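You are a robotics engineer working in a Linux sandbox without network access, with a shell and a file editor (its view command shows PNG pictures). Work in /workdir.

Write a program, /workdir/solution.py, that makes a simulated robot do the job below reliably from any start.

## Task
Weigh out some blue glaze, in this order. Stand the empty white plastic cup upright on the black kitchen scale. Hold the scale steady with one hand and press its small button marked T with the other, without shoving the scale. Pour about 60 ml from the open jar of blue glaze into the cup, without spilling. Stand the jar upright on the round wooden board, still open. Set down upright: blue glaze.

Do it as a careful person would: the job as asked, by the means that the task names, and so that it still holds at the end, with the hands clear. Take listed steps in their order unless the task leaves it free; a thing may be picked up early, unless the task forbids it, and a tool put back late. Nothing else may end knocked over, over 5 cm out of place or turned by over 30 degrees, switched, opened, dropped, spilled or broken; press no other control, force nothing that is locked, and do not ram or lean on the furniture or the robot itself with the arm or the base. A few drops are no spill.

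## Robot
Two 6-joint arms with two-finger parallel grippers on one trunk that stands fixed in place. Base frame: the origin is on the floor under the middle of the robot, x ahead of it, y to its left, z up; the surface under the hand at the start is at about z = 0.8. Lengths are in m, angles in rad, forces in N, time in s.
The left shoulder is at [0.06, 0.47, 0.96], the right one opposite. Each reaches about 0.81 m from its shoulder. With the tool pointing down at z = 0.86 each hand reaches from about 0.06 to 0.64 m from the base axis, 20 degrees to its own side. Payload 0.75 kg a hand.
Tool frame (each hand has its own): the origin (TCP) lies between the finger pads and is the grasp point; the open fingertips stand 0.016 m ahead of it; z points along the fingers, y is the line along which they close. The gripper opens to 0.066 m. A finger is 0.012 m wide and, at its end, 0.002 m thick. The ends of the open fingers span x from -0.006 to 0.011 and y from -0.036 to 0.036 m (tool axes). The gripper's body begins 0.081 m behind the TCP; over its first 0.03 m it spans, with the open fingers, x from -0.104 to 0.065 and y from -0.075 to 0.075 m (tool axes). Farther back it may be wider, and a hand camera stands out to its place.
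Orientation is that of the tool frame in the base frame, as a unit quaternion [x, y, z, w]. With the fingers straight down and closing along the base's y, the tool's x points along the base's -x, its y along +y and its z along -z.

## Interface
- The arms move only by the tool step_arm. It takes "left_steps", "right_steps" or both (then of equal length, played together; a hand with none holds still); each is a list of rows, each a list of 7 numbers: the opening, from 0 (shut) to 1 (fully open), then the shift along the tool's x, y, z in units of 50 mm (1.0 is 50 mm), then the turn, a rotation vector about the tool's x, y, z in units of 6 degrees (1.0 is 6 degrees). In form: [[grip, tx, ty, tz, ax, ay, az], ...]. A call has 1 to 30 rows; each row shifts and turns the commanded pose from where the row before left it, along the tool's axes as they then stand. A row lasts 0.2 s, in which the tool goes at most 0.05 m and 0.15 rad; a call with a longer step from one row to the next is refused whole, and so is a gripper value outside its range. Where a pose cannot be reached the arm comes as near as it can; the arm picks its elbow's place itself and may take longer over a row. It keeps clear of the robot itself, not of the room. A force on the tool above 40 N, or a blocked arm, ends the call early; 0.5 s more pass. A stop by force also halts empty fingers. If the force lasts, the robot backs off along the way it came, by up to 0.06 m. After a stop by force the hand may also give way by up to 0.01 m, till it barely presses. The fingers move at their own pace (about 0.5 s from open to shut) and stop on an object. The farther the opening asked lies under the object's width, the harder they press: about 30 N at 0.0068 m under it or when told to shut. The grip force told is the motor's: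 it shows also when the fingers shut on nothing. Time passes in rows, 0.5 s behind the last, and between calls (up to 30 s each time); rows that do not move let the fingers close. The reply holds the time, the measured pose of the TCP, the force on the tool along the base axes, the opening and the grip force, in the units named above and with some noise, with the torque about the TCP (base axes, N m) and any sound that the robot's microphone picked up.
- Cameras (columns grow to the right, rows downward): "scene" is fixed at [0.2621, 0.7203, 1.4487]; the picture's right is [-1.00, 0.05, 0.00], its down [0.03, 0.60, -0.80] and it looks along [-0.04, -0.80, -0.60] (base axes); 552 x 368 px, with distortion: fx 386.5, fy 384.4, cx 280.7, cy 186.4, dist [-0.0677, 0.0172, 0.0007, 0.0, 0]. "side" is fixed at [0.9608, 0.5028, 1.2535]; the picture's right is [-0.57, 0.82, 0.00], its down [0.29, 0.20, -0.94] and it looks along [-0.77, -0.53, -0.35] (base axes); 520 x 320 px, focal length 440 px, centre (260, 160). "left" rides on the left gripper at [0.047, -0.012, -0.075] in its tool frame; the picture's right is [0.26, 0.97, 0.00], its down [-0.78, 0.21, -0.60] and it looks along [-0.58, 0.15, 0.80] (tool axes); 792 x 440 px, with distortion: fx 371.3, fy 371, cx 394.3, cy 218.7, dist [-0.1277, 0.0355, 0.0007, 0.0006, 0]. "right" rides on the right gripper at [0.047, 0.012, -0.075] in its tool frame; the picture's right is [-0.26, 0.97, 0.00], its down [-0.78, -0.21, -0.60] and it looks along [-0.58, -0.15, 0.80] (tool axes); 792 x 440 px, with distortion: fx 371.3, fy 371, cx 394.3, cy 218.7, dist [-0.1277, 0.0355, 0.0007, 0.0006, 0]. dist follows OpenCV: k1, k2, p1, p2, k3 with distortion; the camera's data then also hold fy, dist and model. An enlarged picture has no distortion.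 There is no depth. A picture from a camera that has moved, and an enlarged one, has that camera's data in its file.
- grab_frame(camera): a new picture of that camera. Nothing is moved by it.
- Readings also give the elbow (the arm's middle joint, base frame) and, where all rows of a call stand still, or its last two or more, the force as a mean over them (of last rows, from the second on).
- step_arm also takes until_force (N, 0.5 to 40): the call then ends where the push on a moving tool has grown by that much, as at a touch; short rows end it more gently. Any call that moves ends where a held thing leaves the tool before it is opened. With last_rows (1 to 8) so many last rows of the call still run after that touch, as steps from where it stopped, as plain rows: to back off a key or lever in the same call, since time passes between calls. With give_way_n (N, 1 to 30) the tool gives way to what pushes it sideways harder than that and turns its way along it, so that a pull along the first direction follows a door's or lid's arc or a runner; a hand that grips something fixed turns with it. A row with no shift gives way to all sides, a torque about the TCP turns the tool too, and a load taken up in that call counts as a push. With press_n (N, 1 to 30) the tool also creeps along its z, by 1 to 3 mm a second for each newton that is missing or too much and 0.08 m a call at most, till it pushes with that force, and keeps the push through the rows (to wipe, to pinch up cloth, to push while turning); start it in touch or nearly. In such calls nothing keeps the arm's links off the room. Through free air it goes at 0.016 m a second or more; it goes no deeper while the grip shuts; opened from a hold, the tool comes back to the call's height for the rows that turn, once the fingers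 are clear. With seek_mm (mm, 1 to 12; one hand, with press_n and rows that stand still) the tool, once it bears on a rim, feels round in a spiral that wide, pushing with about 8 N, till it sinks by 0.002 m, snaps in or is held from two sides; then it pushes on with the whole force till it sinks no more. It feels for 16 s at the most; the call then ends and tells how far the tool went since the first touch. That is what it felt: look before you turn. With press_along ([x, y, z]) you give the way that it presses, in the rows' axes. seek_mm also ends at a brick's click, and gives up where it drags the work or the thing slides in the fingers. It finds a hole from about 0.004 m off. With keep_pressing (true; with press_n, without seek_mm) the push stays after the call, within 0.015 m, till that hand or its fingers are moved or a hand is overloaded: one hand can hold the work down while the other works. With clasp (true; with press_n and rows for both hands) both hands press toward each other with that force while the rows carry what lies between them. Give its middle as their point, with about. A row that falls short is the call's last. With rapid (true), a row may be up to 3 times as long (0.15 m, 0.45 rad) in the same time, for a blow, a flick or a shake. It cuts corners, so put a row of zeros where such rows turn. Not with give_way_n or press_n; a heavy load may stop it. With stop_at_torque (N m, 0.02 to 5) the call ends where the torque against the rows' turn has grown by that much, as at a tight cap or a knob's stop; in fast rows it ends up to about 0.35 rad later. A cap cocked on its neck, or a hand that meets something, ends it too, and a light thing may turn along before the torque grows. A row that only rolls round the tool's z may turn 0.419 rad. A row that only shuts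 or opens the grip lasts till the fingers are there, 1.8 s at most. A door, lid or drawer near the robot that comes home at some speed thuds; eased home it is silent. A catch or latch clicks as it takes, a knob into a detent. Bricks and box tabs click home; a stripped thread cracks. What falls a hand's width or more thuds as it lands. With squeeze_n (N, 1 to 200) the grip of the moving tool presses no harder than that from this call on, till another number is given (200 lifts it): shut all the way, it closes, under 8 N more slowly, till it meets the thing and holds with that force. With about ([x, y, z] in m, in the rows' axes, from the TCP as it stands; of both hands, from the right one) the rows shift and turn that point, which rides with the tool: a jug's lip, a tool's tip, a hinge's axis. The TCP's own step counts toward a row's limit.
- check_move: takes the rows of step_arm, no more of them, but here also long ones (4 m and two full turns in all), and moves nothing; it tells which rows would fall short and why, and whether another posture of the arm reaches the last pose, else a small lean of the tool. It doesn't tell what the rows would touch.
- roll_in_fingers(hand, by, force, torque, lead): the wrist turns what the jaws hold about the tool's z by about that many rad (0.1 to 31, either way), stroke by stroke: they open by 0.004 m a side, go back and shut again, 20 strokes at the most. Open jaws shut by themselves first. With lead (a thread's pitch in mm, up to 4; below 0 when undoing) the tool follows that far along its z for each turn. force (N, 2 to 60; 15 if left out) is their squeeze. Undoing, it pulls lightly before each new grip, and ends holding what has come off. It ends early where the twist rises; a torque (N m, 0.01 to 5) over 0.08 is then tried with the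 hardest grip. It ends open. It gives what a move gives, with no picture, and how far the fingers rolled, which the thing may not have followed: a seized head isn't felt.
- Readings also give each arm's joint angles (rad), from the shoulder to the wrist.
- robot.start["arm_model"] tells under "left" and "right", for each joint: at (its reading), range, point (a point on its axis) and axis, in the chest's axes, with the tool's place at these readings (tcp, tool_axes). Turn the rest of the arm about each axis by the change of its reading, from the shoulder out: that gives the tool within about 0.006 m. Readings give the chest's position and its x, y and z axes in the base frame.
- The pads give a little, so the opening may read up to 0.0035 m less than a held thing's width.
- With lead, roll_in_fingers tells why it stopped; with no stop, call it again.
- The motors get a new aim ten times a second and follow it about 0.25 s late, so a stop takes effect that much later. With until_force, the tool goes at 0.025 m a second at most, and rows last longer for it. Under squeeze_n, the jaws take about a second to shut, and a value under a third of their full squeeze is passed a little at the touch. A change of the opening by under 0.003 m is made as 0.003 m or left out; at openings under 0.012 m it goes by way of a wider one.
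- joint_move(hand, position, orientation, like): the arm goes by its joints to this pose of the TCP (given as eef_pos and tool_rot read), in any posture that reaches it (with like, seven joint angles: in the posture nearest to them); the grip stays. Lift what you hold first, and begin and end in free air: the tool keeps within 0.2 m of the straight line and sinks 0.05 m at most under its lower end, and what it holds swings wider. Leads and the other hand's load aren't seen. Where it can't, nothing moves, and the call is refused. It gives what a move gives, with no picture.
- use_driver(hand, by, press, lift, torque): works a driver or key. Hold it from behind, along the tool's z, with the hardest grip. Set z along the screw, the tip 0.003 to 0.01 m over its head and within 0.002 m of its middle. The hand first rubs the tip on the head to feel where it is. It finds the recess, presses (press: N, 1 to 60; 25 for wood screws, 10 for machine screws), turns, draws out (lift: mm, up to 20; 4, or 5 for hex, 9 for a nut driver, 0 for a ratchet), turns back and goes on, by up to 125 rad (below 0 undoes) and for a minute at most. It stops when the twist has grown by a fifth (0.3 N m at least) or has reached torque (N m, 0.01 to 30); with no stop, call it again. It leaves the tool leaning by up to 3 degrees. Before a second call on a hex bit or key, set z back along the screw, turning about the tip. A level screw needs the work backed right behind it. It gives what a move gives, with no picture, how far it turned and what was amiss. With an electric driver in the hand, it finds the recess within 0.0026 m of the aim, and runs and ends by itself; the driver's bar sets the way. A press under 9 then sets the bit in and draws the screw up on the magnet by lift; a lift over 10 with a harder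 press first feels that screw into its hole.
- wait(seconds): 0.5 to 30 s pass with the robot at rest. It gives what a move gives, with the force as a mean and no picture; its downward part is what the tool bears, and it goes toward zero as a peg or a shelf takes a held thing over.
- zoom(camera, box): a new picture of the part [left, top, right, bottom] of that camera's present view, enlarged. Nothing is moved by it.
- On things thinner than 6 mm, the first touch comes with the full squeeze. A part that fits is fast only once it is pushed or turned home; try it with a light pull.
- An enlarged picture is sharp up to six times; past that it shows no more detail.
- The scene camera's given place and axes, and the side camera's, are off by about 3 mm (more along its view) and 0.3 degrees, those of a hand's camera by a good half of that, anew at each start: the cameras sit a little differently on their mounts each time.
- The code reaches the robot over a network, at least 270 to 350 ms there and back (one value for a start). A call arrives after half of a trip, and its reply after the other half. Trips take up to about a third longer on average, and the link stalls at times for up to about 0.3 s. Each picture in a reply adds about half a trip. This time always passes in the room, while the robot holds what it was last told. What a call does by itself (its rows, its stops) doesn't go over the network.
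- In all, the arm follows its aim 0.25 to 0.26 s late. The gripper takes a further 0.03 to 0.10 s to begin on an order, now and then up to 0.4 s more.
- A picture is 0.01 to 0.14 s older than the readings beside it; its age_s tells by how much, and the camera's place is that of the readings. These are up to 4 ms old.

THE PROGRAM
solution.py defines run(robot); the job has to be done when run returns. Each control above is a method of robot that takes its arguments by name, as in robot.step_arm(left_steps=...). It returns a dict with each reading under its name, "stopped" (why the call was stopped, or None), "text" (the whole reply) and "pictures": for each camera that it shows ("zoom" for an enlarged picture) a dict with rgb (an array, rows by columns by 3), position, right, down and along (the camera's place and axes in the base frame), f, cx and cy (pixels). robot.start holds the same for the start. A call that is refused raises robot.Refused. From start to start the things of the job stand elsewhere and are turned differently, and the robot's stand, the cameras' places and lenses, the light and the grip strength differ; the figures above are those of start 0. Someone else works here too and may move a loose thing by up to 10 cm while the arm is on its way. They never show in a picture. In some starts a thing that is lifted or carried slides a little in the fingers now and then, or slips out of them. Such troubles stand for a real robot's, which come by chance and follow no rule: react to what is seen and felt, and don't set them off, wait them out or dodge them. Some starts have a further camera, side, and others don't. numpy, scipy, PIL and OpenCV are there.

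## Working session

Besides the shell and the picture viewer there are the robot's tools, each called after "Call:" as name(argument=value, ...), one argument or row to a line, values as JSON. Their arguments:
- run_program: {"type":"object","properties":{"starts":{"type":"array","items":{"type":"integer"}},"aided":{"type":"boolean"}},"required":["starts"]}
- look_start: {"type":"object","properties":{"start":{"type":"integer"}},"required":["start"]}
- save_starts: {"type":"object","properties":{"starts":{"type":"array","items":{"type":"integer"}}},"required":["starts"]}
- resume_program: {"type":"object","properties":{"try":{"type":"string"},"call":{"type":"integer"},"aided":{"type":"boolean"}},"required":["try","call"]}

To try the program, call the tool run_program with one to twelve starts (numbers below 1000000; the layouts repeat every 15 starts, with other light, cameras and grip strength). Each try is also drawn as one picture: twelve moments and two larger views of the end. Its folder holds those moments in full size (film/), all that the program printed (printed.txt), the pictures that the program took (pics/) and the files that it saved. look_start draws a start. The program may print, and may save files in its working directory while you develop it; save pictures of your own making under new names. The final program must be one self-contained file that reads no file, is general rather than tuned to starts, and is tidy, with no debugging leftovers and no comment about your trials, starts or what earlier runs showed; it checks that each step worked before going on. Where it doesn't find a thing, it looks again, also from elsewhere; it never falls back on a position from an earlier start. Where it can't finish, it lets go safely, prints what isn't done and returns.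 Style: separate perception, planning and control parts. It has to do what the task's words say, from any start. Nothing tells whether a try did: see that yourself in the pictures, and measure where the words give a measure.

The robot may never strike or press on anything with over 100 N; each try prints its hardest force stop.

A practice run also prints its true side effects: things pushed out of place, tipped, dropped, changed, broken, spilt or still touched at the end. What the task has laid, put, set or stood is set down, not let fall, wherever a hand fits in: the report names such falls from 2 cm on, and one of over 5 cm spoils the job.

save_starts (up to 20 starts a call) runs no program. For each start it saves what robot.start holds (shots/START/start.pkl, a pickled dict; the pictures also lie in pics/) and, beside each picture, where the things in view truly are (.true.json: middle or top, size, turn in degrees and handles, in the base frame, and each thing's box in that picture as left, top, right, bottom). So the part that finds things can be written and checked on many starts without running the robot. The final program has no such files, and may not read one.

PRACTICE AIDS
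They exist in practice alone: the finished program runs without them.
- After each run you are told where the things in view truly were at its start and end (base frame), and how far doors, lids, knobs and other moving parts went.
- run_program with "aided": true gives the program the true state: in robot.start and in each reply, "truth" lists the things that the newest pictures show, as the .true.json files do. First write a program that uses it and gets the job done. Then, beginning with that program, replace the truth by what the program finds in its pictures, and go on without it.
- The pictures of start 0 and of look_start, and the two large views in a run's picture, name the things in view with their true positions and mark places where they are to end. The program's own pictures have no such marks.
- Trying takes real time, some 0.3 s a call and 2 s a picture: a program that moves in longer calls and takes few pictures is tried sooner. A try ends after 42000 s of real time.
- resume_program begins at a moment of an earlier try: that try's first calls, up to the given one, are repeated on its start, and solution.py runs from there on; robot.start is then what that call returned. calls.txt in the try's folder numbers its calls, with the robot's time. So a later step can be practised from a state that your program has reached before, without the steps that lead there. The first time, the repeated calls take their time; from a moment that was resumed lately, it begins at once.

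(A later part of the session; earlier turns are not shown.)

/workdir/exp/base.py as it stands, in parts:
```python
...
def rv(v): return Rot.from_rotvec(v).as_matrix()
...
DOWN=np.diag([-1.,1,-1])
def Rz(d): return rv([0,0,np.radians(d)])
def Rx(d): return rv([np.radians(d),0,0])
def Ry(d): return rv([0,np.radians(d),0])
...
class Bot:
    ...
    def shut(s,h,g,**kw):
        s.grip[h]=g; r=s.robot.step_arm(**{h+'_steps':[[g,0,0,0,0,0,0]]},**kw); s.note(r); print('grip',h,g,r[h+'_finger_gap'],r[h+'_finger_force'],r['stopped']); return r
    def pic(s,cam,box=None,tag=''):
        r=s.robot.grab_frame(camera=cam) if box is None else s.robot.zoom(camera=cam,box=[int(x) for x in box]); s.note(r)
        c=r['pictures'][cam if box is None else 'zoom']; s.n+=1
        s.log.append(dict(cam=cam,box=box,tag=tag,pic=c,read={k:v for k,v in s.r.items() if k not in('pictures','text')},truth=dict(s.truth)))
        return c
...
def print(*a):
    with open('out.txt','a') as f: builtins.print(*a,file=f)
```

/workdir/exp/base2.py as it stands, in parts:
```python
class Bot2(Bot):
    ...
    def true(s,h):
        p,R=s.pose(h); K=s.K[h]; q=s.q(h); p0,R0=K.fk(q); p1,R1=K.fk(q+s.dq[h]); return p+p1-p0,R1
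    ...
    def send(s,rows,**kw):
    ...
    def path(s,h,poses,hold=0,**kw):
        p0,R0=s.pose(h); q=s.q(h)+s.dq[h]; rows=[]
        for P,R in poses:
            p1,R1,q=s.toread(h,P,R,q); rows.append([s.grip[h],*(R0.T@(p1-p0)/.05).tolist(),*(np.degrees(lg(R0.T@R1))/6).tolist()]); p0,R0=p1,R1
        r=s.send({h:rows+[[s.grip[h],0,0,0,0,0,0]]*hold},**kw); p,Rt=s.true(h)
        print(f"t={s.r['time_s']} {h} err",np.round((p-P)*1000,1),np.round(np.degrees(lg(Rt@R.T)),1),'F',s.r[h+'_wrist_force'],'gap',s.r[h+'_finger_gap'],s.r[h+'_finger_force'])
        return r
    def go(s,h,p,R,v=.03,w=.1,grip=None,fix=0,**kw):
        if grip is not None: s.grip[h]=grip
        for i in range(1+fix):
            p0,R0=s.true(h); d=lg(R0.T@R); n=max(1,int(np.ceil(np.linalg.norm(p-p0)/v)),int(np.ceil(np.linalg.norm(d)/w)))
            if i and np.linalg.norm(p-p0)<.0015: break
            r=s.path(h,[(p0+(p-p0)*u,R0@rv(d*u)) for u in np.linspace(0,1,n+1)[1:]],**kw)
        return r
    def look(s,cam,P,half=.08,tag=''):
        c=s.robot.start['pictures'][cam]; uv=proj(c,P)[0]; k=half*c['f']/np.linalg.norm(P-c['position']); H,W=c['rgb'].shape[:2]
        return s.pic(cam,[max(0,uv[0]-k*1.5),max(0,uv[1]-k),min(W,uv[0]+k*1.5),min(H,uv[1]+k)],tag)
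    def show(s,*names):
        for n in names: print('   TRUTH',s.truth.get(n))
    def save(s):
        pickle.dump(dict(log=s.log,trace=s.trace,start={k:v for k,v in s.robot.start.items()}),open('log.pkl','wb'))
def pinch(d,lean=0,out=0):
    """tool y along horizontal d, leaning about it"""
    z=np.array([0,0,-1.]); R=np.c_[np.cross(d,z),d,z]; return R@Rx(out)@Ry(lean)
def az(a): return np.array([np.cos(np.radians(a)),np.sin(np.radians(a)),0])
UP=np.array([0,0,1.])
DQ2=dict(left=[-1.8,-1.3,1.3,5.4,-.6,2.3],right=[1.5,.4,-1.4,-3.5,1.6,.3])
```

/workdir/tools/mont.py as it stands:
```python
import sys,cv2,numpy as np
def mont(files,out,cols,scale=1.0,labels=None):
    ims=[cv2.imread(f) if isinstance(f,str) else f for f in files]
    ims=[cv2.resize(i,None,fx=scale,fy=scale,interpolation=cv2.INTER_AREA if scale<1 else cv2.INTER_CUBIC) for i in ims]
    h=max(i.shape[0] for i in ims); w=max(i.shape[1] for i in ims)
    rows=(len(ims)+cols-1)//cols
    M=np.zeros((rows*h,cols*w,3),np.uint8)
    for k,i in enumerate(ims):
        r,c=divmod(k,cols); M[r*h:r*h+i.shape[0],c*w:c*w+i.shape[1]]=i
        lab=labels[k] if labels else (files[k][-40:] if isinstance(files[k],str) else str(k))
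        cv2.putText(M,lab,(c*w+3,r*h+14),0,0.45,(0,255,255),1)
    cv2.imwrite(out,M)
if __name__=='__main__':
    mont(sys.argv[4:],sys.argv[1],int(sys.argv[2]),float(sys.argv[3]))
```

View /workdir/view/a.png

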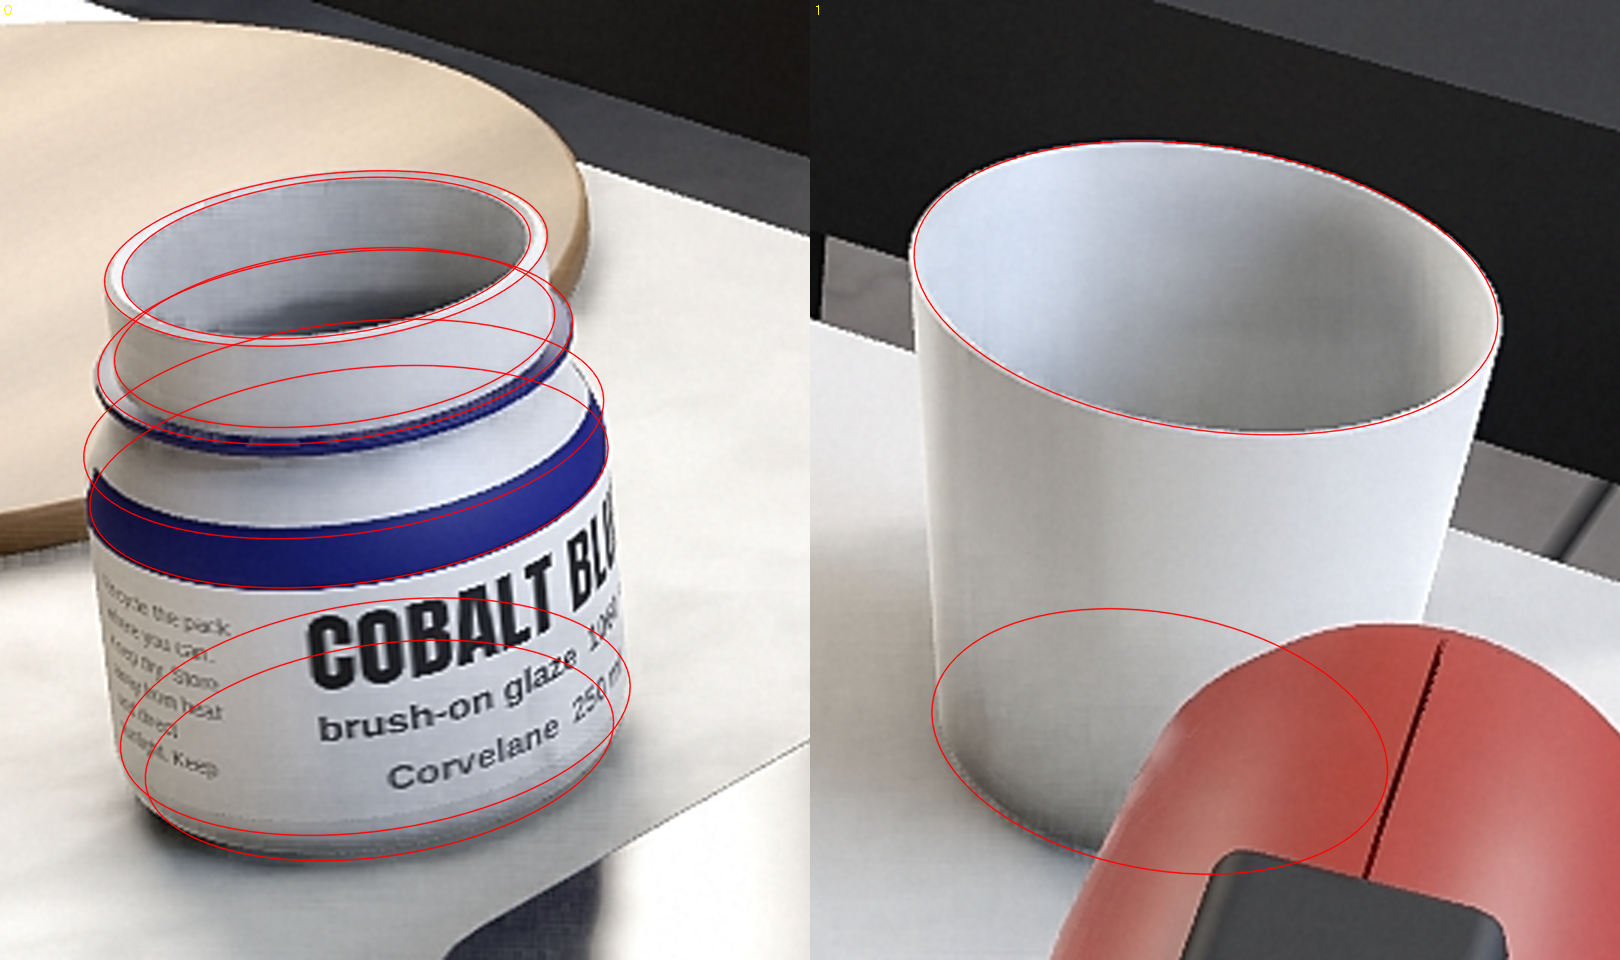

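```bash
cd /workdir; cat > exp/e4.py <<'E'
def run(robot):
    b=Bot2(robot,DQ2); T=b.truth; h='right'
    b.go('left',np.array([.25,.36,1.05]),DOWN@Rz(40))
    d=az(160)
    def jt(tag):
        t=b.truth['blue glaze jar']; p,R=b.true(h); print('  JAR',tag,t['centre'],'tilt',t['tilt'],'yaw',t['yaw'],'in tool',np.round(R.T@(np.array(t['centre'])-p)*1e3,1),b.r[h+'_finger_gap'])
    for depth,out,lean in [(.007,0,0),(.010,0,0),(.016,10,0),(.022,12,0),(.032,12,0),(.008,0,25),(.018,10,25)]:
        b.pic('scene'); jar=np.array(b.truth['blue glaze jar']['centre'])
        R=rv(np.cross(UP,d)*np.radians(out))@pinch(d,lean)
        if lean and R[1,2]<0: R=rv(np.cross(UP,d)*np.radians(out))@pinch(d,-lean)
        g=np.array([*jar[:2],.883])-d*.0305+R[:,2]*(depth/-R[2,2]-.016)
        print('==== depth',depth,out,lean,R[:,2])
        b.go(h,g+UP*.06,R,fix=1,grip=.4); b.go(h,g+UP*.03,R,fix=1)
        b.go(h,g,R,v=.01,fix=2)
        b.shut(h,0); b.look('side',g,.06); jt('shut')
        b.go(h,g+UP*.04,R,v=.01,fix=1); b.pic('scene'); jt('lift')
        ax=np.cross(UP,d); b.go(h,g+UP*.06,rv(ax*np.radians(20))@R,w=.05); b.pic('scene'); jt('tilt20')
        b.go(h,g+UP*.03,R,v=.01,fix=1); b.go(h,g,R,v=.005,fix=1);  b.pic('scene'); jt('down')
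        b.shut(h,.4); b.go(h,g+UP*.07,R,v=.01)
    b.save()
E
cat exp/base.py exp/base2.py exp/e4.py > solution.py
```

```text
(no output)
```

Call:
run_program(
  starts=[2],
  aided=true,
)

```text
start 2: the program ran to its end; ended at 187 s after 146 calls; force stops 0; side effects: none; picture: runs/007_start2/film.png
truly, at the start (base frame, m): mixing cup middle [0.297, 0.18, 0.838], turned -114.0 degrees; scale pan top [0.391, -0.032, 0.818], turned -91.0 degrees; scale middle [0.373, -0.032, 0.809], turned -91.0 degrees; scale tare button middle [0.286, -0.085, 0.819], slid to -0.0 (shut 0.0, open 0.002); blue glaze jar middle [0.304, -0.183, 0.841], turned 85.0 degrees; wooden bat middle [0.375, -0.36, 0.804], turned -90.0 degrees; rolling pin middle [0.535, -0.34, 0.828], turned -90.0 degrees; large ball of soft clay middle [0.6, 0.06, 0.834]; small ball of soft clay middle [0.61, -0.055, 0.831]; clay board middle [0.605, 0.0, 0.806], turned -88.0 degrees; wooden rib middle [0.58, 0.222, 0.803], turned -20.0 degrees; cut-out clay disc middle [0.63, -0.33, 0.809], turned -90.0 degrees
truly, at the end (base frame, m): mixing cup middle [0.297, 0.18, 0.838], turned -114.0 degrees; scale pan top [0.391, -0.032, 0.818], turned -91.0 degrees; scale middle [0.373, -0.032, 0.809], turned -91.0 degrees; scale tare button middle [0.286, -0.085, 0.819], slid to -0.0 (shut 0.0, open 0.002); blue glaze jar middle [0.301, -0.22, 0.841], turned 151.0 degrees; wooden bat middle [0.364, -0.396, 0.804], turned -90.0 degrees; rolling pin middle [0.535, -0.34, 0.828], turned -90.0 degrees; cut-out clay disc middle [0.63, -0.33, 0.809], turned -90.0 degrees; small ball of soft clay middle [0.61, -0.055, 0.831]; blue glaze jar lid middle [0.35, -0.56, 0.807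], turned -90.0 degrees; cut-out clay disc middle [0.65, -0.31, 0.809], turned -90.0 degrees; scrap dish middle [0.65, -0.33, 0.818], turned -90.0 degrees; cut-out clay disc middle [0.65, -0.35, 0.809], turned -90.0 degrees; cut-out clay disc middle [0.67, -0.33, 0.809], turned -90.0 degrees; clay board middle [0.605, 0.0, 0.806], turned -88.0 degrees; cordless drill middle [0.608, 0.399, 0.893], turned 10.0 degrees
truly, parts that move: scale tare button slides from 0 (shut) to 2 (open) mm: -0 at the start, -0 to -0 on the way, -0 at the end; wheel speed dial turns from 0 (shut) to 240 (open) degrees: 0 at the start, 0 to 0 on the way, 0 at the end
```

```bash
cd /workdir; grep -E "JAR|====|STOP|TEXT|IK" runs/007_start2/out.txt| cut -c1-200 ; python3 tools/mont.py view/a.png 4 0.85 runs/007_start2/pics/*zoom.png
```

```text
==== depth 0.007 0 0 [ 0.  0. -1.]
  JAR shut [0.304, -0.187, 0.842] tilt 1 yaw 92.0 in tool [ 4.3 29.4 50.7] 0.0039
  JAR lift [0.305, -0.187, 0.882] tilt 0 yaw 91.0 in tool [ 3.1 28.3 50.8] 0.0039
  JAR tilt20 [0.324, -0.191, 0.897] tilt 20 yaw 90.0 in tool [ 3.8 29.8 51.8] 0.0039
  JAR down [0.307, -0.187, 0.842] tilt 0 yaw 91.0 in tool [ 5.  28.3 50.5] 0.0039
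==== depth 0.01 0 0 [ 0.  0. -1.]
  JAR shut [0.305, -0.194, 0.842] tilt 2 yaw 103.0 in tool [ 6.5 29.9 46.6] 0.0045
  JAR lift [0.306, -0.193, 0.883] tilt 2 yaw 103.0 in tool [ 5.5 29.  46.6] 0.0045
  JAR tilt20 [0.323, -0.195, 0.898] tilt 18 yaw 102.0 in tool [ 5.1 31.8 47. ] 0.0045
  JAR down [0.307, -0.193, 0.842] tilt 2 yaw 103.0 in tool [ 6.4 29.2 46.6] 0.0045
==== depth 0.016 10 0 [ 0.1632 -0.0594 -0.9848]
  JAR shut [0.306, -0.2, 0.842] tilt 2 yaw 114.0 in tool [ 6.2 35.2 33.6] 0.0034
  JAR lift [0.306, -0.198, 0.883] tilt 2 yaw 115.0 in tool [ 4.2 34.3 34.1] 0.0034
  JAR tilt20 [0.322, -0.2, 0.899] tilt 19 yaw 114.0 in tool [ 5.8 36.5 34.6] 0.0034
  JAR down [0.307, -0.2, 0.843] tilt 1 yaw 115.0 in tool [ 6.3 34.7 33.8] 0.0034
==== depth 0.022 12 0 [ 0.1954 -0.0711 -0.9781]
  JAR shut [0.306, -0.207, 0.842] tilt 2 yaw 125.0 in tool [ 5.7 36.4 27. ] 0.0046
  JAR lift [0.305, -0.205, 0.883] tilt 2 yaw 125.0 in tool [ 4.6 36.3 26.8] 0.0046
  JAR tilt20 [0.321, -0.206, 0.897] tilt 18 yaw 123.0 in tool [ 5.4 38.2 27.1] 0.0046
  JAR down [0.306, -0.207, 0.842] tilt 2 yaw 124.0 in tool [ 6.3 36.6 27.4] 0.0046
==== depth 0.032 12 0 [ 0.1954 -0.0711 -0.9781]
  JAR shut [0.303, -0.217, 0.844] tilt 5 yaw 140.0 in tool [ 8.7 36.2 12.1] 0.0054
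  JAR lift [0.303, -0.214, 0.886] tilt 5 yaw 141.0 in tool [ 7.4 36.  13.6] 0.0054
  JAR tilt20 [0.314, -0.214, 0.9] tilt 15 yaw 140.0 in tool [ 8.6 37.4 13.1] 0.0054
  JAR down [0.303, -0.217, 0.844] tilt 5 yaw 141.0 in tool [ 8.8 36.4 12.6] 0.0054
==== depth 0.008 0 25 [ 0.1445  0.3971 -0.9063]
  JAR shut [0.3, -0.219, 0.844] tilt 5 yaw 152.0 in tool [19.9 30.4 40. ] 0.0044
  JAR lift [0.3, -0.218, 0.884] tilt 5 yaw 152.0 in tool [18.4 30.7 41.4] 0.0044
  JAR tilt20 [0.319, -0.223, 0.899] tilt 16 yaw 151.0 in tool [20.2 33.5 41.7] 0.0044
  JAR down [0.302, -0.219, 0.843] tilt 4 yaw 151.0 in tool [19.9 30.3 41. ] 0.0044
==== depth 0.018 10 25 [ 0.2924  0.3433 -0.8925]
  JAR shut [0.3, -0.222, 0.844] tilt 5 yaw 156.0 in tool [14.4 35.6 23.8] 0.0048
  JAR lift [0.301, -0.219, 0.887] tilt 6 yaw 155.0 in tool [13.8 36.  24.4] 0.0047
  JAR tilt20 [0.316, -0.221, 0.899] tilt 16 yaw 155.0 in tool [14.2 39.  24.9] 0.0047
  JAR down [0.303, -0.22, 0.846] tilt 6 yaw 155.0 in tool [14.1 35.6 24.2] 0.0047
```

View /workdir/view/a.png

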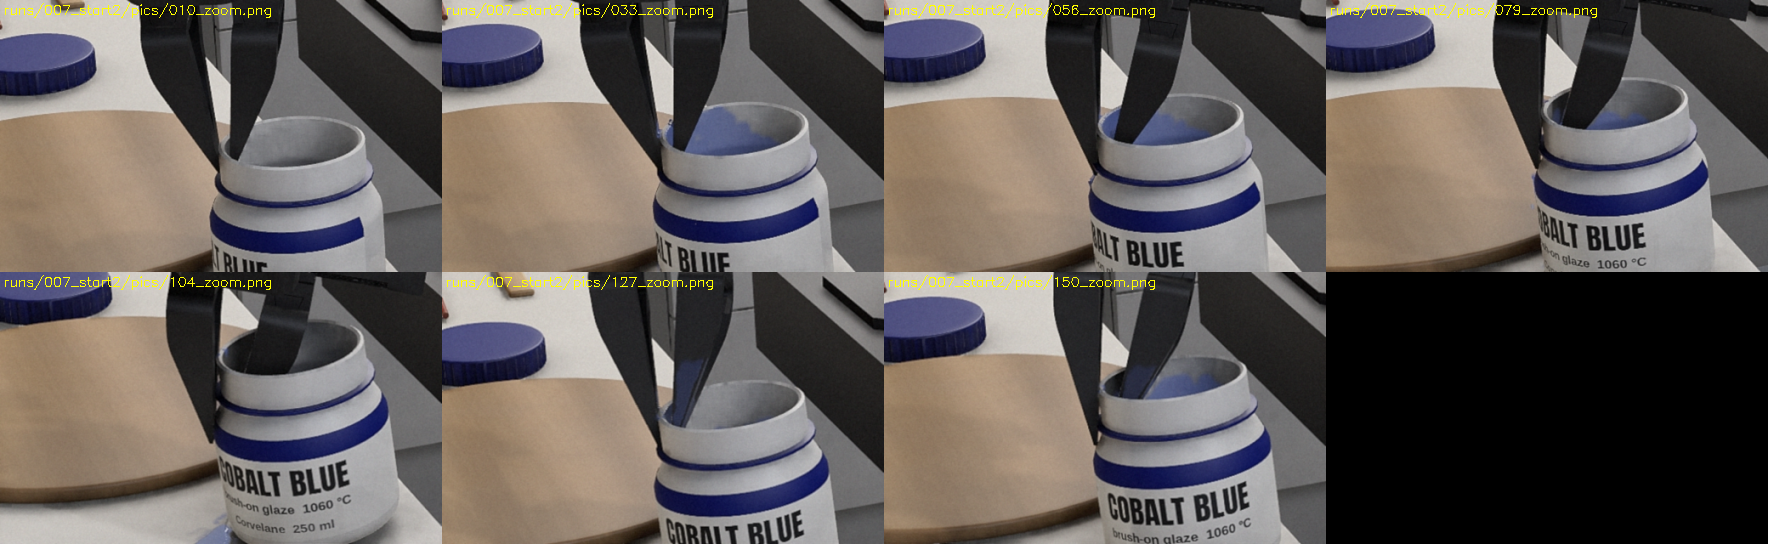

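```bash
cd /workdir; cat > exp/e4.py <<'E'
def run(robot):
    b=Bot2(robot,DQ2); T=b.truth; h='right'
    b.go('left',np.array([.25,.36,1.05]),DOWN@Rz(40))
    d=az(160)
    def jt(tag):
        b.pic(h); t=b.truth['blue glaze jar']; p,R=b.true(h); print('  JAR',tag,t['centre'],'tilt',t['tilt'],'yaw',t['yaw'],'in tool',np.round(R.T@(np.array(t['centre'])-p)*1e3,1),b.r[h+'_finger_gap'],b.r[h+'_finger_force'],b.r['time_s'])
    for depth,out,ox,mode in [(.016,9,.005,'ramp'),(.016,9,.005,'sq5'),(.016,9,.0,'sq5'),(.016,9,.0,'ramp')]:
        jar=np.array(b.truth['blue glaze jar']['centre'])
        R=rv(np.cross(UP,d)*np.radians(out))@pinch(d,0)
        g=np.array([*jar[:2],.883])-d*.0305+R[:,2]*(depth/-R[2,2]-.016)-R[:,0]*ox
        print('==== depth',depth,out,mode,ox)
        b.go(h,g+UP*.06,R,fix=1,grip=.4); b.go(h,g+UP*.03,R,fix=1)
        b.go(h,g,R,v=.01,fix=2); jt('open')
        if mode=='ramp':
            b.send({h:[[x,0,0,0,0,0,0] for x in np.linspace(.35,0,8)]+[[0,0,0,0,0,0,0]]},squeeze_n=200); b.grip[h]=0
        else:
            b.shut(h,0,squeeze_n=5); jt('soft'); b.shut(h,0,squeeze_n=200)
        jt('shut')
        b.go(h,g+UP*.04,R,v=.01,fix=1); jt('lift')
        b.go(h,g,R,v=.005,fix=1); 
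        b.shut(h,.4); jt('released'); b.go(h,g+UP*.07,R,v=.01)
    b.save()
E
cat exp/base.py exp/base2.py exp/e4.py > solution.py
```

```text
(no output)
```

Call:
run_program(
  starts=[2],
  aided=true,
)

```text
start 2: the program ran to its end; ended at 100 s after 71 calls; force stops 0; side effects: none; picture: runs/008_start2/film.png
truly, at the start (base frame, m): mixing cup middle [0.297, 0.18, 0.838], turned -114.0 degrees; scale pan top [0.391, -0.032, 0.818], turned -91.0 degrees; scale middle [0.373, -0.032, 0.809], turned -91.0 degrees; scale tare button middle [0.286, -0.085, 0.819], slid to -0.0 (shut 0.0, open 0.002); blue glaze jar middle [0.304, -0.183, 0.841], turned 85.0 degrees; wooden bat middle [0.375, -0.36, 0.804], turned -90.0 degrees; rolling pin middle [0.535, -0.34, 0.828], turned -90.0 degrees; large ball of soft clay middle [0.6, 0.06, 0.834]; small ball of soft clay middle [0.61, -0.055, 0.831]; clay board middle [0.605, 0.0, 0.806], turned -88.0 degrees; wooden rib middle [0.58, 0.222, 0.803], turned -20.0 degrees; cut-out clay disc middle [0.63, -0.33, 0.809], turned -90.0 degrees
truly, at the end (base frame, m): mixing cup middle [0.297, 0.18, 0.838], turned -114.0 degrees; scale pan top [0.391, -0.032, 0.818], turned -91.0 degrees; scale middle [0.373, -0.032, 0.809], turned -91.0 degrees; scale tare button middle [0.286, -0.085, 0.819], slid to -0.0 (shut 0.0, open 0.002); blue glaze jar middle [0.306, -0.195, 0.841], turned 104.0 degrees; wooden bat middle [0.375, -0.36, 0.804], turned -90.0 degrees; rolling pin middle [0.535, -0.34, 0.828], turned -90.0 degrees; small ball of soft clay middle [0.61, -0.055, 0.831]; cut-out clay disc middle [0.63, -0.33, 0.809], turned -90.0 degrees; cut-out clay disc middle [0.65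, -0.31, 0.809], turned -90.0 degrees; scrap dish middle [0.65, -0.33, 0.818], turned -90.0 degrees; clay board middle [0.605, 0.0, 0.806], turned -88.0 degrees; cut-out clay disc middle [0.65, -0.35, 0.809], turned -90.0 degrees; blue glaze jar lid middle [0.35, -0.56, 0.807], turned -90.0 degrees; cut-out clay disc middle [0.67, -0.33, 0.809], turned -90.0 degrees; large ball of soft clay middle [0.6, 0.06, 0.834]
truly, parts that move: scale tare button slides from 0 (shut) to 2 (open) mm: -0 at the start, -0 to -0 on the way, -0 at the end; wheel speed dial turns from 0 (shut) to 240 (open) degrees: 0 at the start, 0 to 0 on the way, 0 at the end
```

```bash
cd /workdir; grep -E "JAR|====|STOP|TEXT|IK" runs/008_start2/out.txt| cut -c1-200 ; python3 - <<'E'
import sys,glob,cv2; sys.path.insert(0,'tools'); from mont import mont
f=sorted(glob.glob('runs/008_start2/pics/*right.png'))[1:]
mont([cv2.imread(x)[:230,330:700] for x in f],'view/a.png',5,1,[x[-13:] for x in f])
E
```

```text
==== depth 0.016 9 ramp 0.005
  JAR open [0.304, -0.183, 0.841] tilt 0 yaw 85.0 in tool [ 3.2 34.9 33.4] 0.026 0.0 12.2
  JAR shut [0.303, -0.184, 0.843] tilt 4 yaw 86.0 in tool [ 4.6 34.7 31.1] 0.0035 22.3 15.8
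  JAR lift [0.305, -0.183, 0.887] tilt 4 yaw 86.0 in tool [ 3.7 34.  31.1] 0.0035 23.2 19.4
  JAR released [0.304, -0.184, 0.841] tilt 0 yaw 85.0 in tool [ 5.1 38.  35.8] 0.0265 0.0 25.4
==== depth 0.016 9 sq5 0.005
  JAR open [0.304, -0.184, 0.841] tilt 0 yaw 85.0 in tool [ 4.9 36.4 37.3] 0.0265 0.1 34.6
  JAR soft [0.305, -0.185, 0.843] tilt 3 yaw 85.0 in tool [ 4.4 34.3 33. ] 0.0037 5.2 37.9
  JAR shut [0.305, -0.185, 0.843] tilt 3 yaw 85.0 in tool [ 4.5 34.2 32.9] 0.0035 22.8 40.0
  JAR lift [0.305, -0.182, 0.884] tilt 3 yaw 85.0 in tool [ 3.3 34.3 33.9] 0.0035 23.4 43.6
  JAR released [0.309, -0.184, 0.841] tilt 0 yaw 84.0 in tool [ 3.8 33.2 35.9] 0.0264 0.0 49.4
==== depth 0.016 9 sq5 0.0
  JAR open [0.309, -0.184, 0.841] tilt 0 yaw 84.0 in tool [-0.3 37.3 36. ] 0.0264 0.1 59.3
  JAR soft [0.308, -0.19, 0.843] tilt 3 yaw 94.0 in tool [ 5.3 34.7 32.7] 0.0051 4.6 62.5
  JAR shut [0.308, -0.19, 0.843] tilt 3 yaw 94.0 in tool [ 5.1 34.9 32.6] 0.005 23.4 64.6
  JAR lift [0.308, -0.189, 0.885] tilt 3 yaw 94.0 in tool [ 4.3 35.1 32.7] 0.0048 23.1 68.2
  JAR released [0.307, -0.188, 0.841] tilt 0 yaw 94.0 in tool [ 4.7 35.9 35.9] 0.0268 0.0 74.0
==== depth 0.016 9 ramp 0.0
  JAR open [0.307, -0.188, 0.841] tilt 0 yaw 94.0 in tool [ 0.2 35.9 37. ] 0.0268 0.0 83.1
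  JAR shut [0.304, -0.194, 0.843] tilt 4 yaw 104.0 in tool [ 6.  35.8 32.4] 0.005 23.1 87.0
  JAR lift [0.305, -0.193, 0.885] tilt 4 yaw 104.0 in tool [ 4.7 35.  33. ] 0.005 23.2 90.5
  JAR released [0.306, -0.195, 0.841] tilt 0 yaw 104.0 in tool [ 6.4 36.8 34.3] 0.0259 0.1 96.6
```

View /workdir/view/a.png

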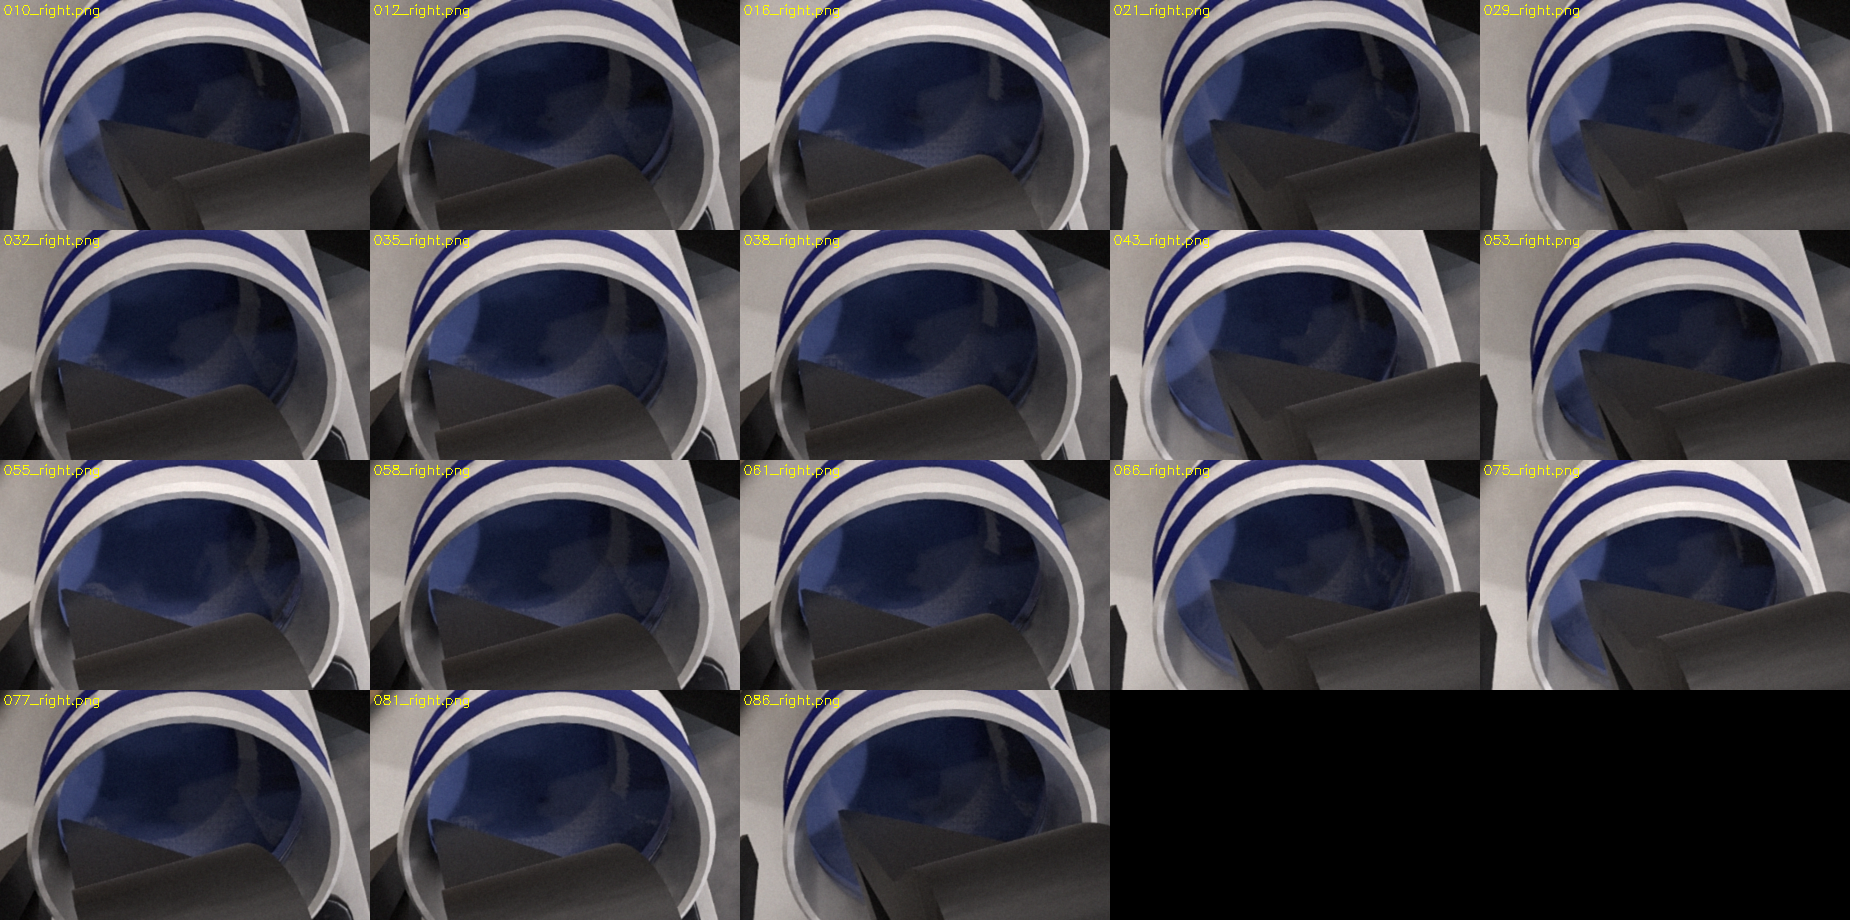

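```bash
cd /workdir; cat > exp/e5.py <<'E'
def run(robot):
    b=Bot2(robot,DQ2); T=b.truth
    def C(n): b.pic('scene'); return np.array(T[n].get('centre',T[n].get('top')))
    def disp(): return np.array(T['scale']['centre'])+Rz(T['scale']['yaw'])@np.array([0,-.087,.009])
    b.go('right',np.array([.25,-.36,1.05]),DOWN@Rz(-40))
    d=az(120); R=rv(np.cross(UP,d)*np.radians(6))@pinch(d); h='left'
    cup=C('mixing cup'); g=np.array([*cup[:2],.874])+d*.0385-R[:,0]*.003
    b.go(h,g+UP*.06,R,fix=1,grip=.5); b.go(h,g,R,v=.01,fix=2); b.shut(h,0,squeeze_n=12)
    b.go(h,g+UP*.06,R,v=.015,fix=1); pan=C('scale pan'); g2=g+pan-np.array([*cup[:2],.8])
    b.go(h,g2+UP*.03,R,fix=1); b.go(h,g2,R,v=.005,fix=1)
    b.shut(h,.4); b.go(h,g2-R[:,2]*.08,R,v=.015,fix=1)
    for k in range(2):
        sc=C('scale'); Y=Rz(T['scale']['yaw']); spot={'left':sc+Y@np.array([-.062,-.09,.009]),'right':sc+Y@np.array([.055,-.087,.012])}
        RR={'left':Rx(-15)@Rz(90)@DOWN,'right':Rx(15)@Rz(-90)@DOWN}
        RR={'left':Rx(-20)@DOWN,'right':Rx(20)@DOWN}
        for h in spot: b.go(h,spot[h]-RR[h][:,2]*(.12 if k==0 else .05)-RR[h][:,0]*.003,RR[h],grip=0.,fix=1)
    b.pic('left'); b.pic('right'); b.look('scene',disp(),.1)
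    for h in spot:
        print(h); R=RR[h]; g=spot[h]-R[:,2]*.016-R[:,0]*.003
        b.go(h,g+UP*.012,R,v=.01,fix=1)
        for i in range(12):
            z0=b.true(h)[0][2]; b.send({h:[[0,*(R.T@UP*-.0025/.05),0,0,0]]}); p=b.true(h)[0]; F=b.r[h+'_wrist_force']
            print(i,np.round((p-g)*1e3,1),F,T['scale tare button']['now'],T['scale']['centre'])
            if F[2]>(11 if h=='left' else 19): break
        b.pic('left'); b.pic('right'); b.look('scene',disp(),.1); b.show('scale tare button')
    for h in ('right','left'):
        b.go(h,spot[h]+UP*.08,RR[h],v=.015); b.pic('left')
    b.go('right',np.array([.28,-.25,1.02]),DOWN@Rz(-40))
    R=Rz(-90)@Ry(0)@DOWN; look=np.array([-.45,.12,.88]); b.go('left',disp()-R@look*.26-R@np.array([.047,-.012,-.075]),R,grip=1.); b.pic('left')
    h='right'; d=az(160); jar=C('blue glaze jar'); R=rv(np.cross(UP,d)*np.radians(12))@pinch(d,0)
    g=np.array([*jar[:2],.883])-d*.0305-R[:,0]*.005
    b.go(h,g+UP*.06,R,fix=1,grip=.4); b.go(h,g+UP*.03,R,fix=1); b.go(h,g,R,v=.01,fix=2)
    b.shut(h,0,squeeze_n=5); b.shut(h,0,squeeze_n=200)
    b.go(h,g+UP*.125,R,v=.01,fix=1); b.pic(h); b.show('blue glaze jar')
    b.save()
E
cat exp/base.py exp/base2.py exp/e5.py > solution.py
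```

```text
(no output)
```

Call:
run_program(
  starts=[2],
  aided=true,
)

```text
start 2: the program ran to its end; ended at 91 s after 71 calls; force stops 0; side effects: glaze blue is still touched; picture: runs/009_start2/film.png
truly, at the start (base frame, m): mixing cup middle [0.297, 0.18, 0.838], turned -114.0 degrees; scale pan top [0.391, -0.032, 0.818], turned -91.0 degrees; scale middle [0.373, -0.032, 0.809], turned -91.0 degrees; scale tare button middle [0.286, -0.085, 0.819], slid to -0.0 (shut 0.0, open 0.002); blue glaze jar middle [0.304, -0.183, 0.841], turned 85.0 degrees; wooden bat middle [0.375, -0.36, 0.804], turned -90.0 degrees; rolling pin middle [0.535, -0.34, 0.828], turned -90.0 degrees; large ball of soft clay middle [0.6, 0.06, 0.834]; small ball of soft clay middle [0.61, -0.055, 0.831]; clay board middle [0.605, 0.0, 0.806], turned -88.0 degrees; wooden rib middle [0.58, 0.222, 0.803], turned -20.0 degrees; cut-out clay disc middle [0.63, -0.33, 0.809], turned -90.0 degrees
truly, at the end (base frame, m): mixing cup middle [0.331, 0.115, 0.838], turned -111.0 degrees; scale pan top [0.391, -0.032, 0.818], turned -91.0 degrees; scale middle [0.373, -0.032, 0.809], turned -91.0 degrees; scale tare button middle [0.286, -0.085, 0.819], slid to -0.0 (shut 0.0, open 0.002); blue glaze jar middle [0.308, -0.18, 0.968], turned 85.0 degrees; wooden bat middle [0.375, -0.36, 0.804], turned -90.0 degrees; rolling pin middle [0.535, -0.34, 0.828], turned -90.0 degrees; small ball of soft clay middle [0.61, -0.055, 0.831]; large ball of soft clay middle [0.6, 0.06, 0.834]; cut-out clay disc middle [0.63, -0.33, 0.809], turned -90.0 degrees; clay board middle [0.605, 0.0, 0.806], turned -88.0 degrees; cut-out clay disc middle [0.65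, -0.31, 0.809], turned -90.0 degrees; scrap dish middle [0.65, -0.33, 0.818], turned -90.0 degrees; wooden rib middle [0.58, 0.222, 0.803], turned -20.0 degrees; cut-out clay disc middle [0.65, -0.35, 0.809], turned -90.0 degrees; cut-out clay disc middle [0.67, -0.33, 0.809], turned -90.0 degrees
truly, parts that move: scale tare button slides from 0 (shut) to 2 (open) mm: -0 at the start, -0 to -0 on the way, -0 at the end
```

```bash
cd /workdir; tail -n +12 runs/009_start2/out.txt| cut -c1-170 ; tail -1 runs/009_start2/calls.txt; python3 tools/mont.py view/a.png 3 0.7 $(ls runs/009_start2/pics/*.png | tail -n +5 | grep -v scene)
```

```text
t=22.1 left err [-0.1  0.5 -1. ] [0.  0.2 0.2] F [2.4, -5.1, 6.2] gap 0.0 18.2
grip left 0.4 0.026 0.1 None
t=25.5 left err [ -0.6   1.2 -25.4] [ 2.1  1.4 -0.2] F [-1.4, 0.9, -8.1] gap 0.026 0.0
t=26.7 left err [ 0.1  0.3 -0.3] [0.3 0.1 0. ] F [5.3, -10.6, -2.7] gap 0.026 0.1
t=29.3 left err [ 1.6 -1.8  7.2] [-0.6 -0.6  0.1] F [8.4, -14.6, -0.5] gap 0.0 3.3
t=30.4 left err [ 0.1 -0.3  4.6] [-0.8 -0.3  0.1] F [7.2, -10.6, -0.2] gap 0.0 3.7
t=33.0 right err [-3.2 -5.3  1.4] [-0.7 -0.2  0.7] F [-7.0, -9.7, -0.6] gap 0.0 18.0
t=34.0 right err [-0.1  1.  -0.4] [-0.1 -0.1 -0.2] F [-7.6, -9.8, 0.6] gap 0.0 18.1
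t=36.0 left err [ 0.7  0.1 11.4] [-0.9 -0.7  0.1] F [-1.4, 3.1, 5.1] gap 0.0 3.7
t=37.0 left err [-0.9 -0.9  0.5] [-0.2  0.1 -0.3] F [-6.3, 10.6, 1.5] gap 0.0 3.5
t=38.5 right err [2.9 3.6 5.6] [ 0.8 -0.4 -0.2] F [1.4, 0.8, 5.6] gap 0.0 18.3
t=39.6 right err [-0.3  0.9 -0.3] [ 0.3 -0.   0.2] F [1.8, 1.1, 5.3] gap 0.0 17.6
left
t=42.5 left err [-0.7  4.1 -2.3] [0.5 0.4 0.1] F [-6.8, 12.5, 2.6] gap 0.0 3.8
t=43.6 left err [ 0.2 -0.3 -0.6] [ 0.1 -0.1 -0.1] F [-6.1, 11.9, 2.8] gap 0.0 4.2
0 [ 0.5 -1.2 10.1] [-5.4, 10.0, 3.8] -0.0 [0.373, -0.032, 0.809]
1 [ 1.2 -1.7  8.3] [-4.0, 7.2, 4.4] -0.0 [0.373, -0.032, 0.809]
2 [ 1.5 -1.9  6.2] [-3.9, 8.8, 4.5] -0.0 [0.373, -0.032, 0.809]
3 [ 1.9 -2.5  4.8] [-3.0, 4.1, 4.7] -0.0 [0.373, -0.032, 0.809]
4 [ 2.2 -3.2  4. ] [-1.1, 0.7, 5.8] -0.0 [0.373, -0.032, 0.809]
5 [ 2.5 -3.7  3.6] [-3.3, 6.0, 10.7] -0.0 [0.373, -0.032, 0.809]
6 [ 2.9 -4.5  3.5] [-2.3, 5.5, 12.2] -0.0 [0.373, -0.032, 0.809]
   TRUTH {'name': 'scale tare button', 'centre': [0.286, -0.085, 0.819], 'handles': [[0.286, -0.085, 0.821]], 'moves': 'slides', 'axis': [0.0, 0.0, -1.0], 'now': -0.0, 's
right
t=53.8 right err [-1.3 -4.  -1.7] [-0.5  0.5  0.2] F [-7.1, -9.9, 3.8] gap 0.0 18.5
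t=54.9 right err [-0.2 -0.4 -0.5] [ 0.2  0.1 -0.1] F [-6.4, -8.9, 2.7] gap 0.0 18.3
0 [-0.1  1.1 10. ] [-6.0, -7.5, 4.1] -0.0 [0.373, -0.032, 0.809]
1 [0.  1.7 7.9] [-6.0, -7.6, 4.1] -0.0 [0.373, -0.032, 0.809]
2 [0.3 2.2 8.1] [-1.2, -3.7, 9.8] -0.0 [0.373, -0.032, 0.809]
3 [0.6 3.2 8.5] [-1.5, -3.2, 16.4] -0.0 [0.373, -0.032, 0.809]
4 [1.8 4.7 9.2] [-2.3, -4.2, 19.6] -0.0 [0.373, -0.032, 0.809]
   TRUTH {'name': 'scale tare button', 'centre': [0.286, -0.085, 0.819], 'handles': [[0.286, -0.085, 0.821]], 'moves': 'slides', 'axis': [0.0, 0.0, -1.0], 'now': -0.0, 's
t=63.3 right err [ -2.4  -3.4 -24.8] [-2.3  1.1  0. ] F [0.1, -0.9, -7.9] gap 0.0 18.0
t=65.6 left err [ -1.1   6.6 -27.1] [ 2.1  1.  -0.2] F [0.3, 0.6, -8.8] gap 0.0 3.1
t=68.6 right err [-1.9  0.9  0. ] [0.9 0.2 0.1] F [0.1, 0.9, -6.9] gap 0.0 18.0
t=72.6 left err [-0.1  0.3  8.8] [-1.1 -0.5  0.6] F [-4.4, 11.6, -6.3] gap 0.0657 0.1
t=75.8 right err [ 0.6 -3.6  8.8] [ 0.8 -0.6 -0.5] F [-7.9, -9.1, -1.0] gap 0.026 0.0
t=76.8 right err [ 0.1 -0.2  1.1] [-0.1 -0.3  0.2] F [-7.6, -9.6, -1.2] gap 0.026 0.1
t=78.1 right err [2.3 4.3 3.8] [ 0.3 -0.3  0.5] F [1.9, 0.2, 4.7] gap 0.026 0.0
t=79.1 right err [-0.4  1.6 -1.2] [ 0.1 -0.   0.1] F [1.7, 2.1, 5.9] gap 0.026 0.2
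t=80.6 right err [-0.3 -1.   1.6] [-0.2  0.2 -0.3] F [1.3, 2.4, 5.4] gap 0.026 0.1
t=81.7 right err [ 0.5  0.  -0.4] [ 0.2 -0.  -0.2] F [1.3, 1.9, 5.4] gap 0.026 0.0
grip right 0 0.0036 5.1 None
grip right 0 0.0034 22.5 None
t=89.0 right err [  0.2  -0.4 -17.8] [-2.2  1.4 -0.7] F [0.7, 1.0, -10.1] gap 0.0034 22.7
t=90.2 right err [-0.8 -0.   0.3] [-0.1  0.2  0.2] F [0.3, 0.6, -9.6] gap 0.0034 22.6
   TRUTH {'name': 'blue glaze jar', 'centre': [0.308, -0.18, 0.968], 'size': [0.076, 0.076, 0.083], 'yaw': 85.0, 'tilt': 0, 'foot_top_z': [0.927, 1.01]}
71 90.6 s grab_frame
```

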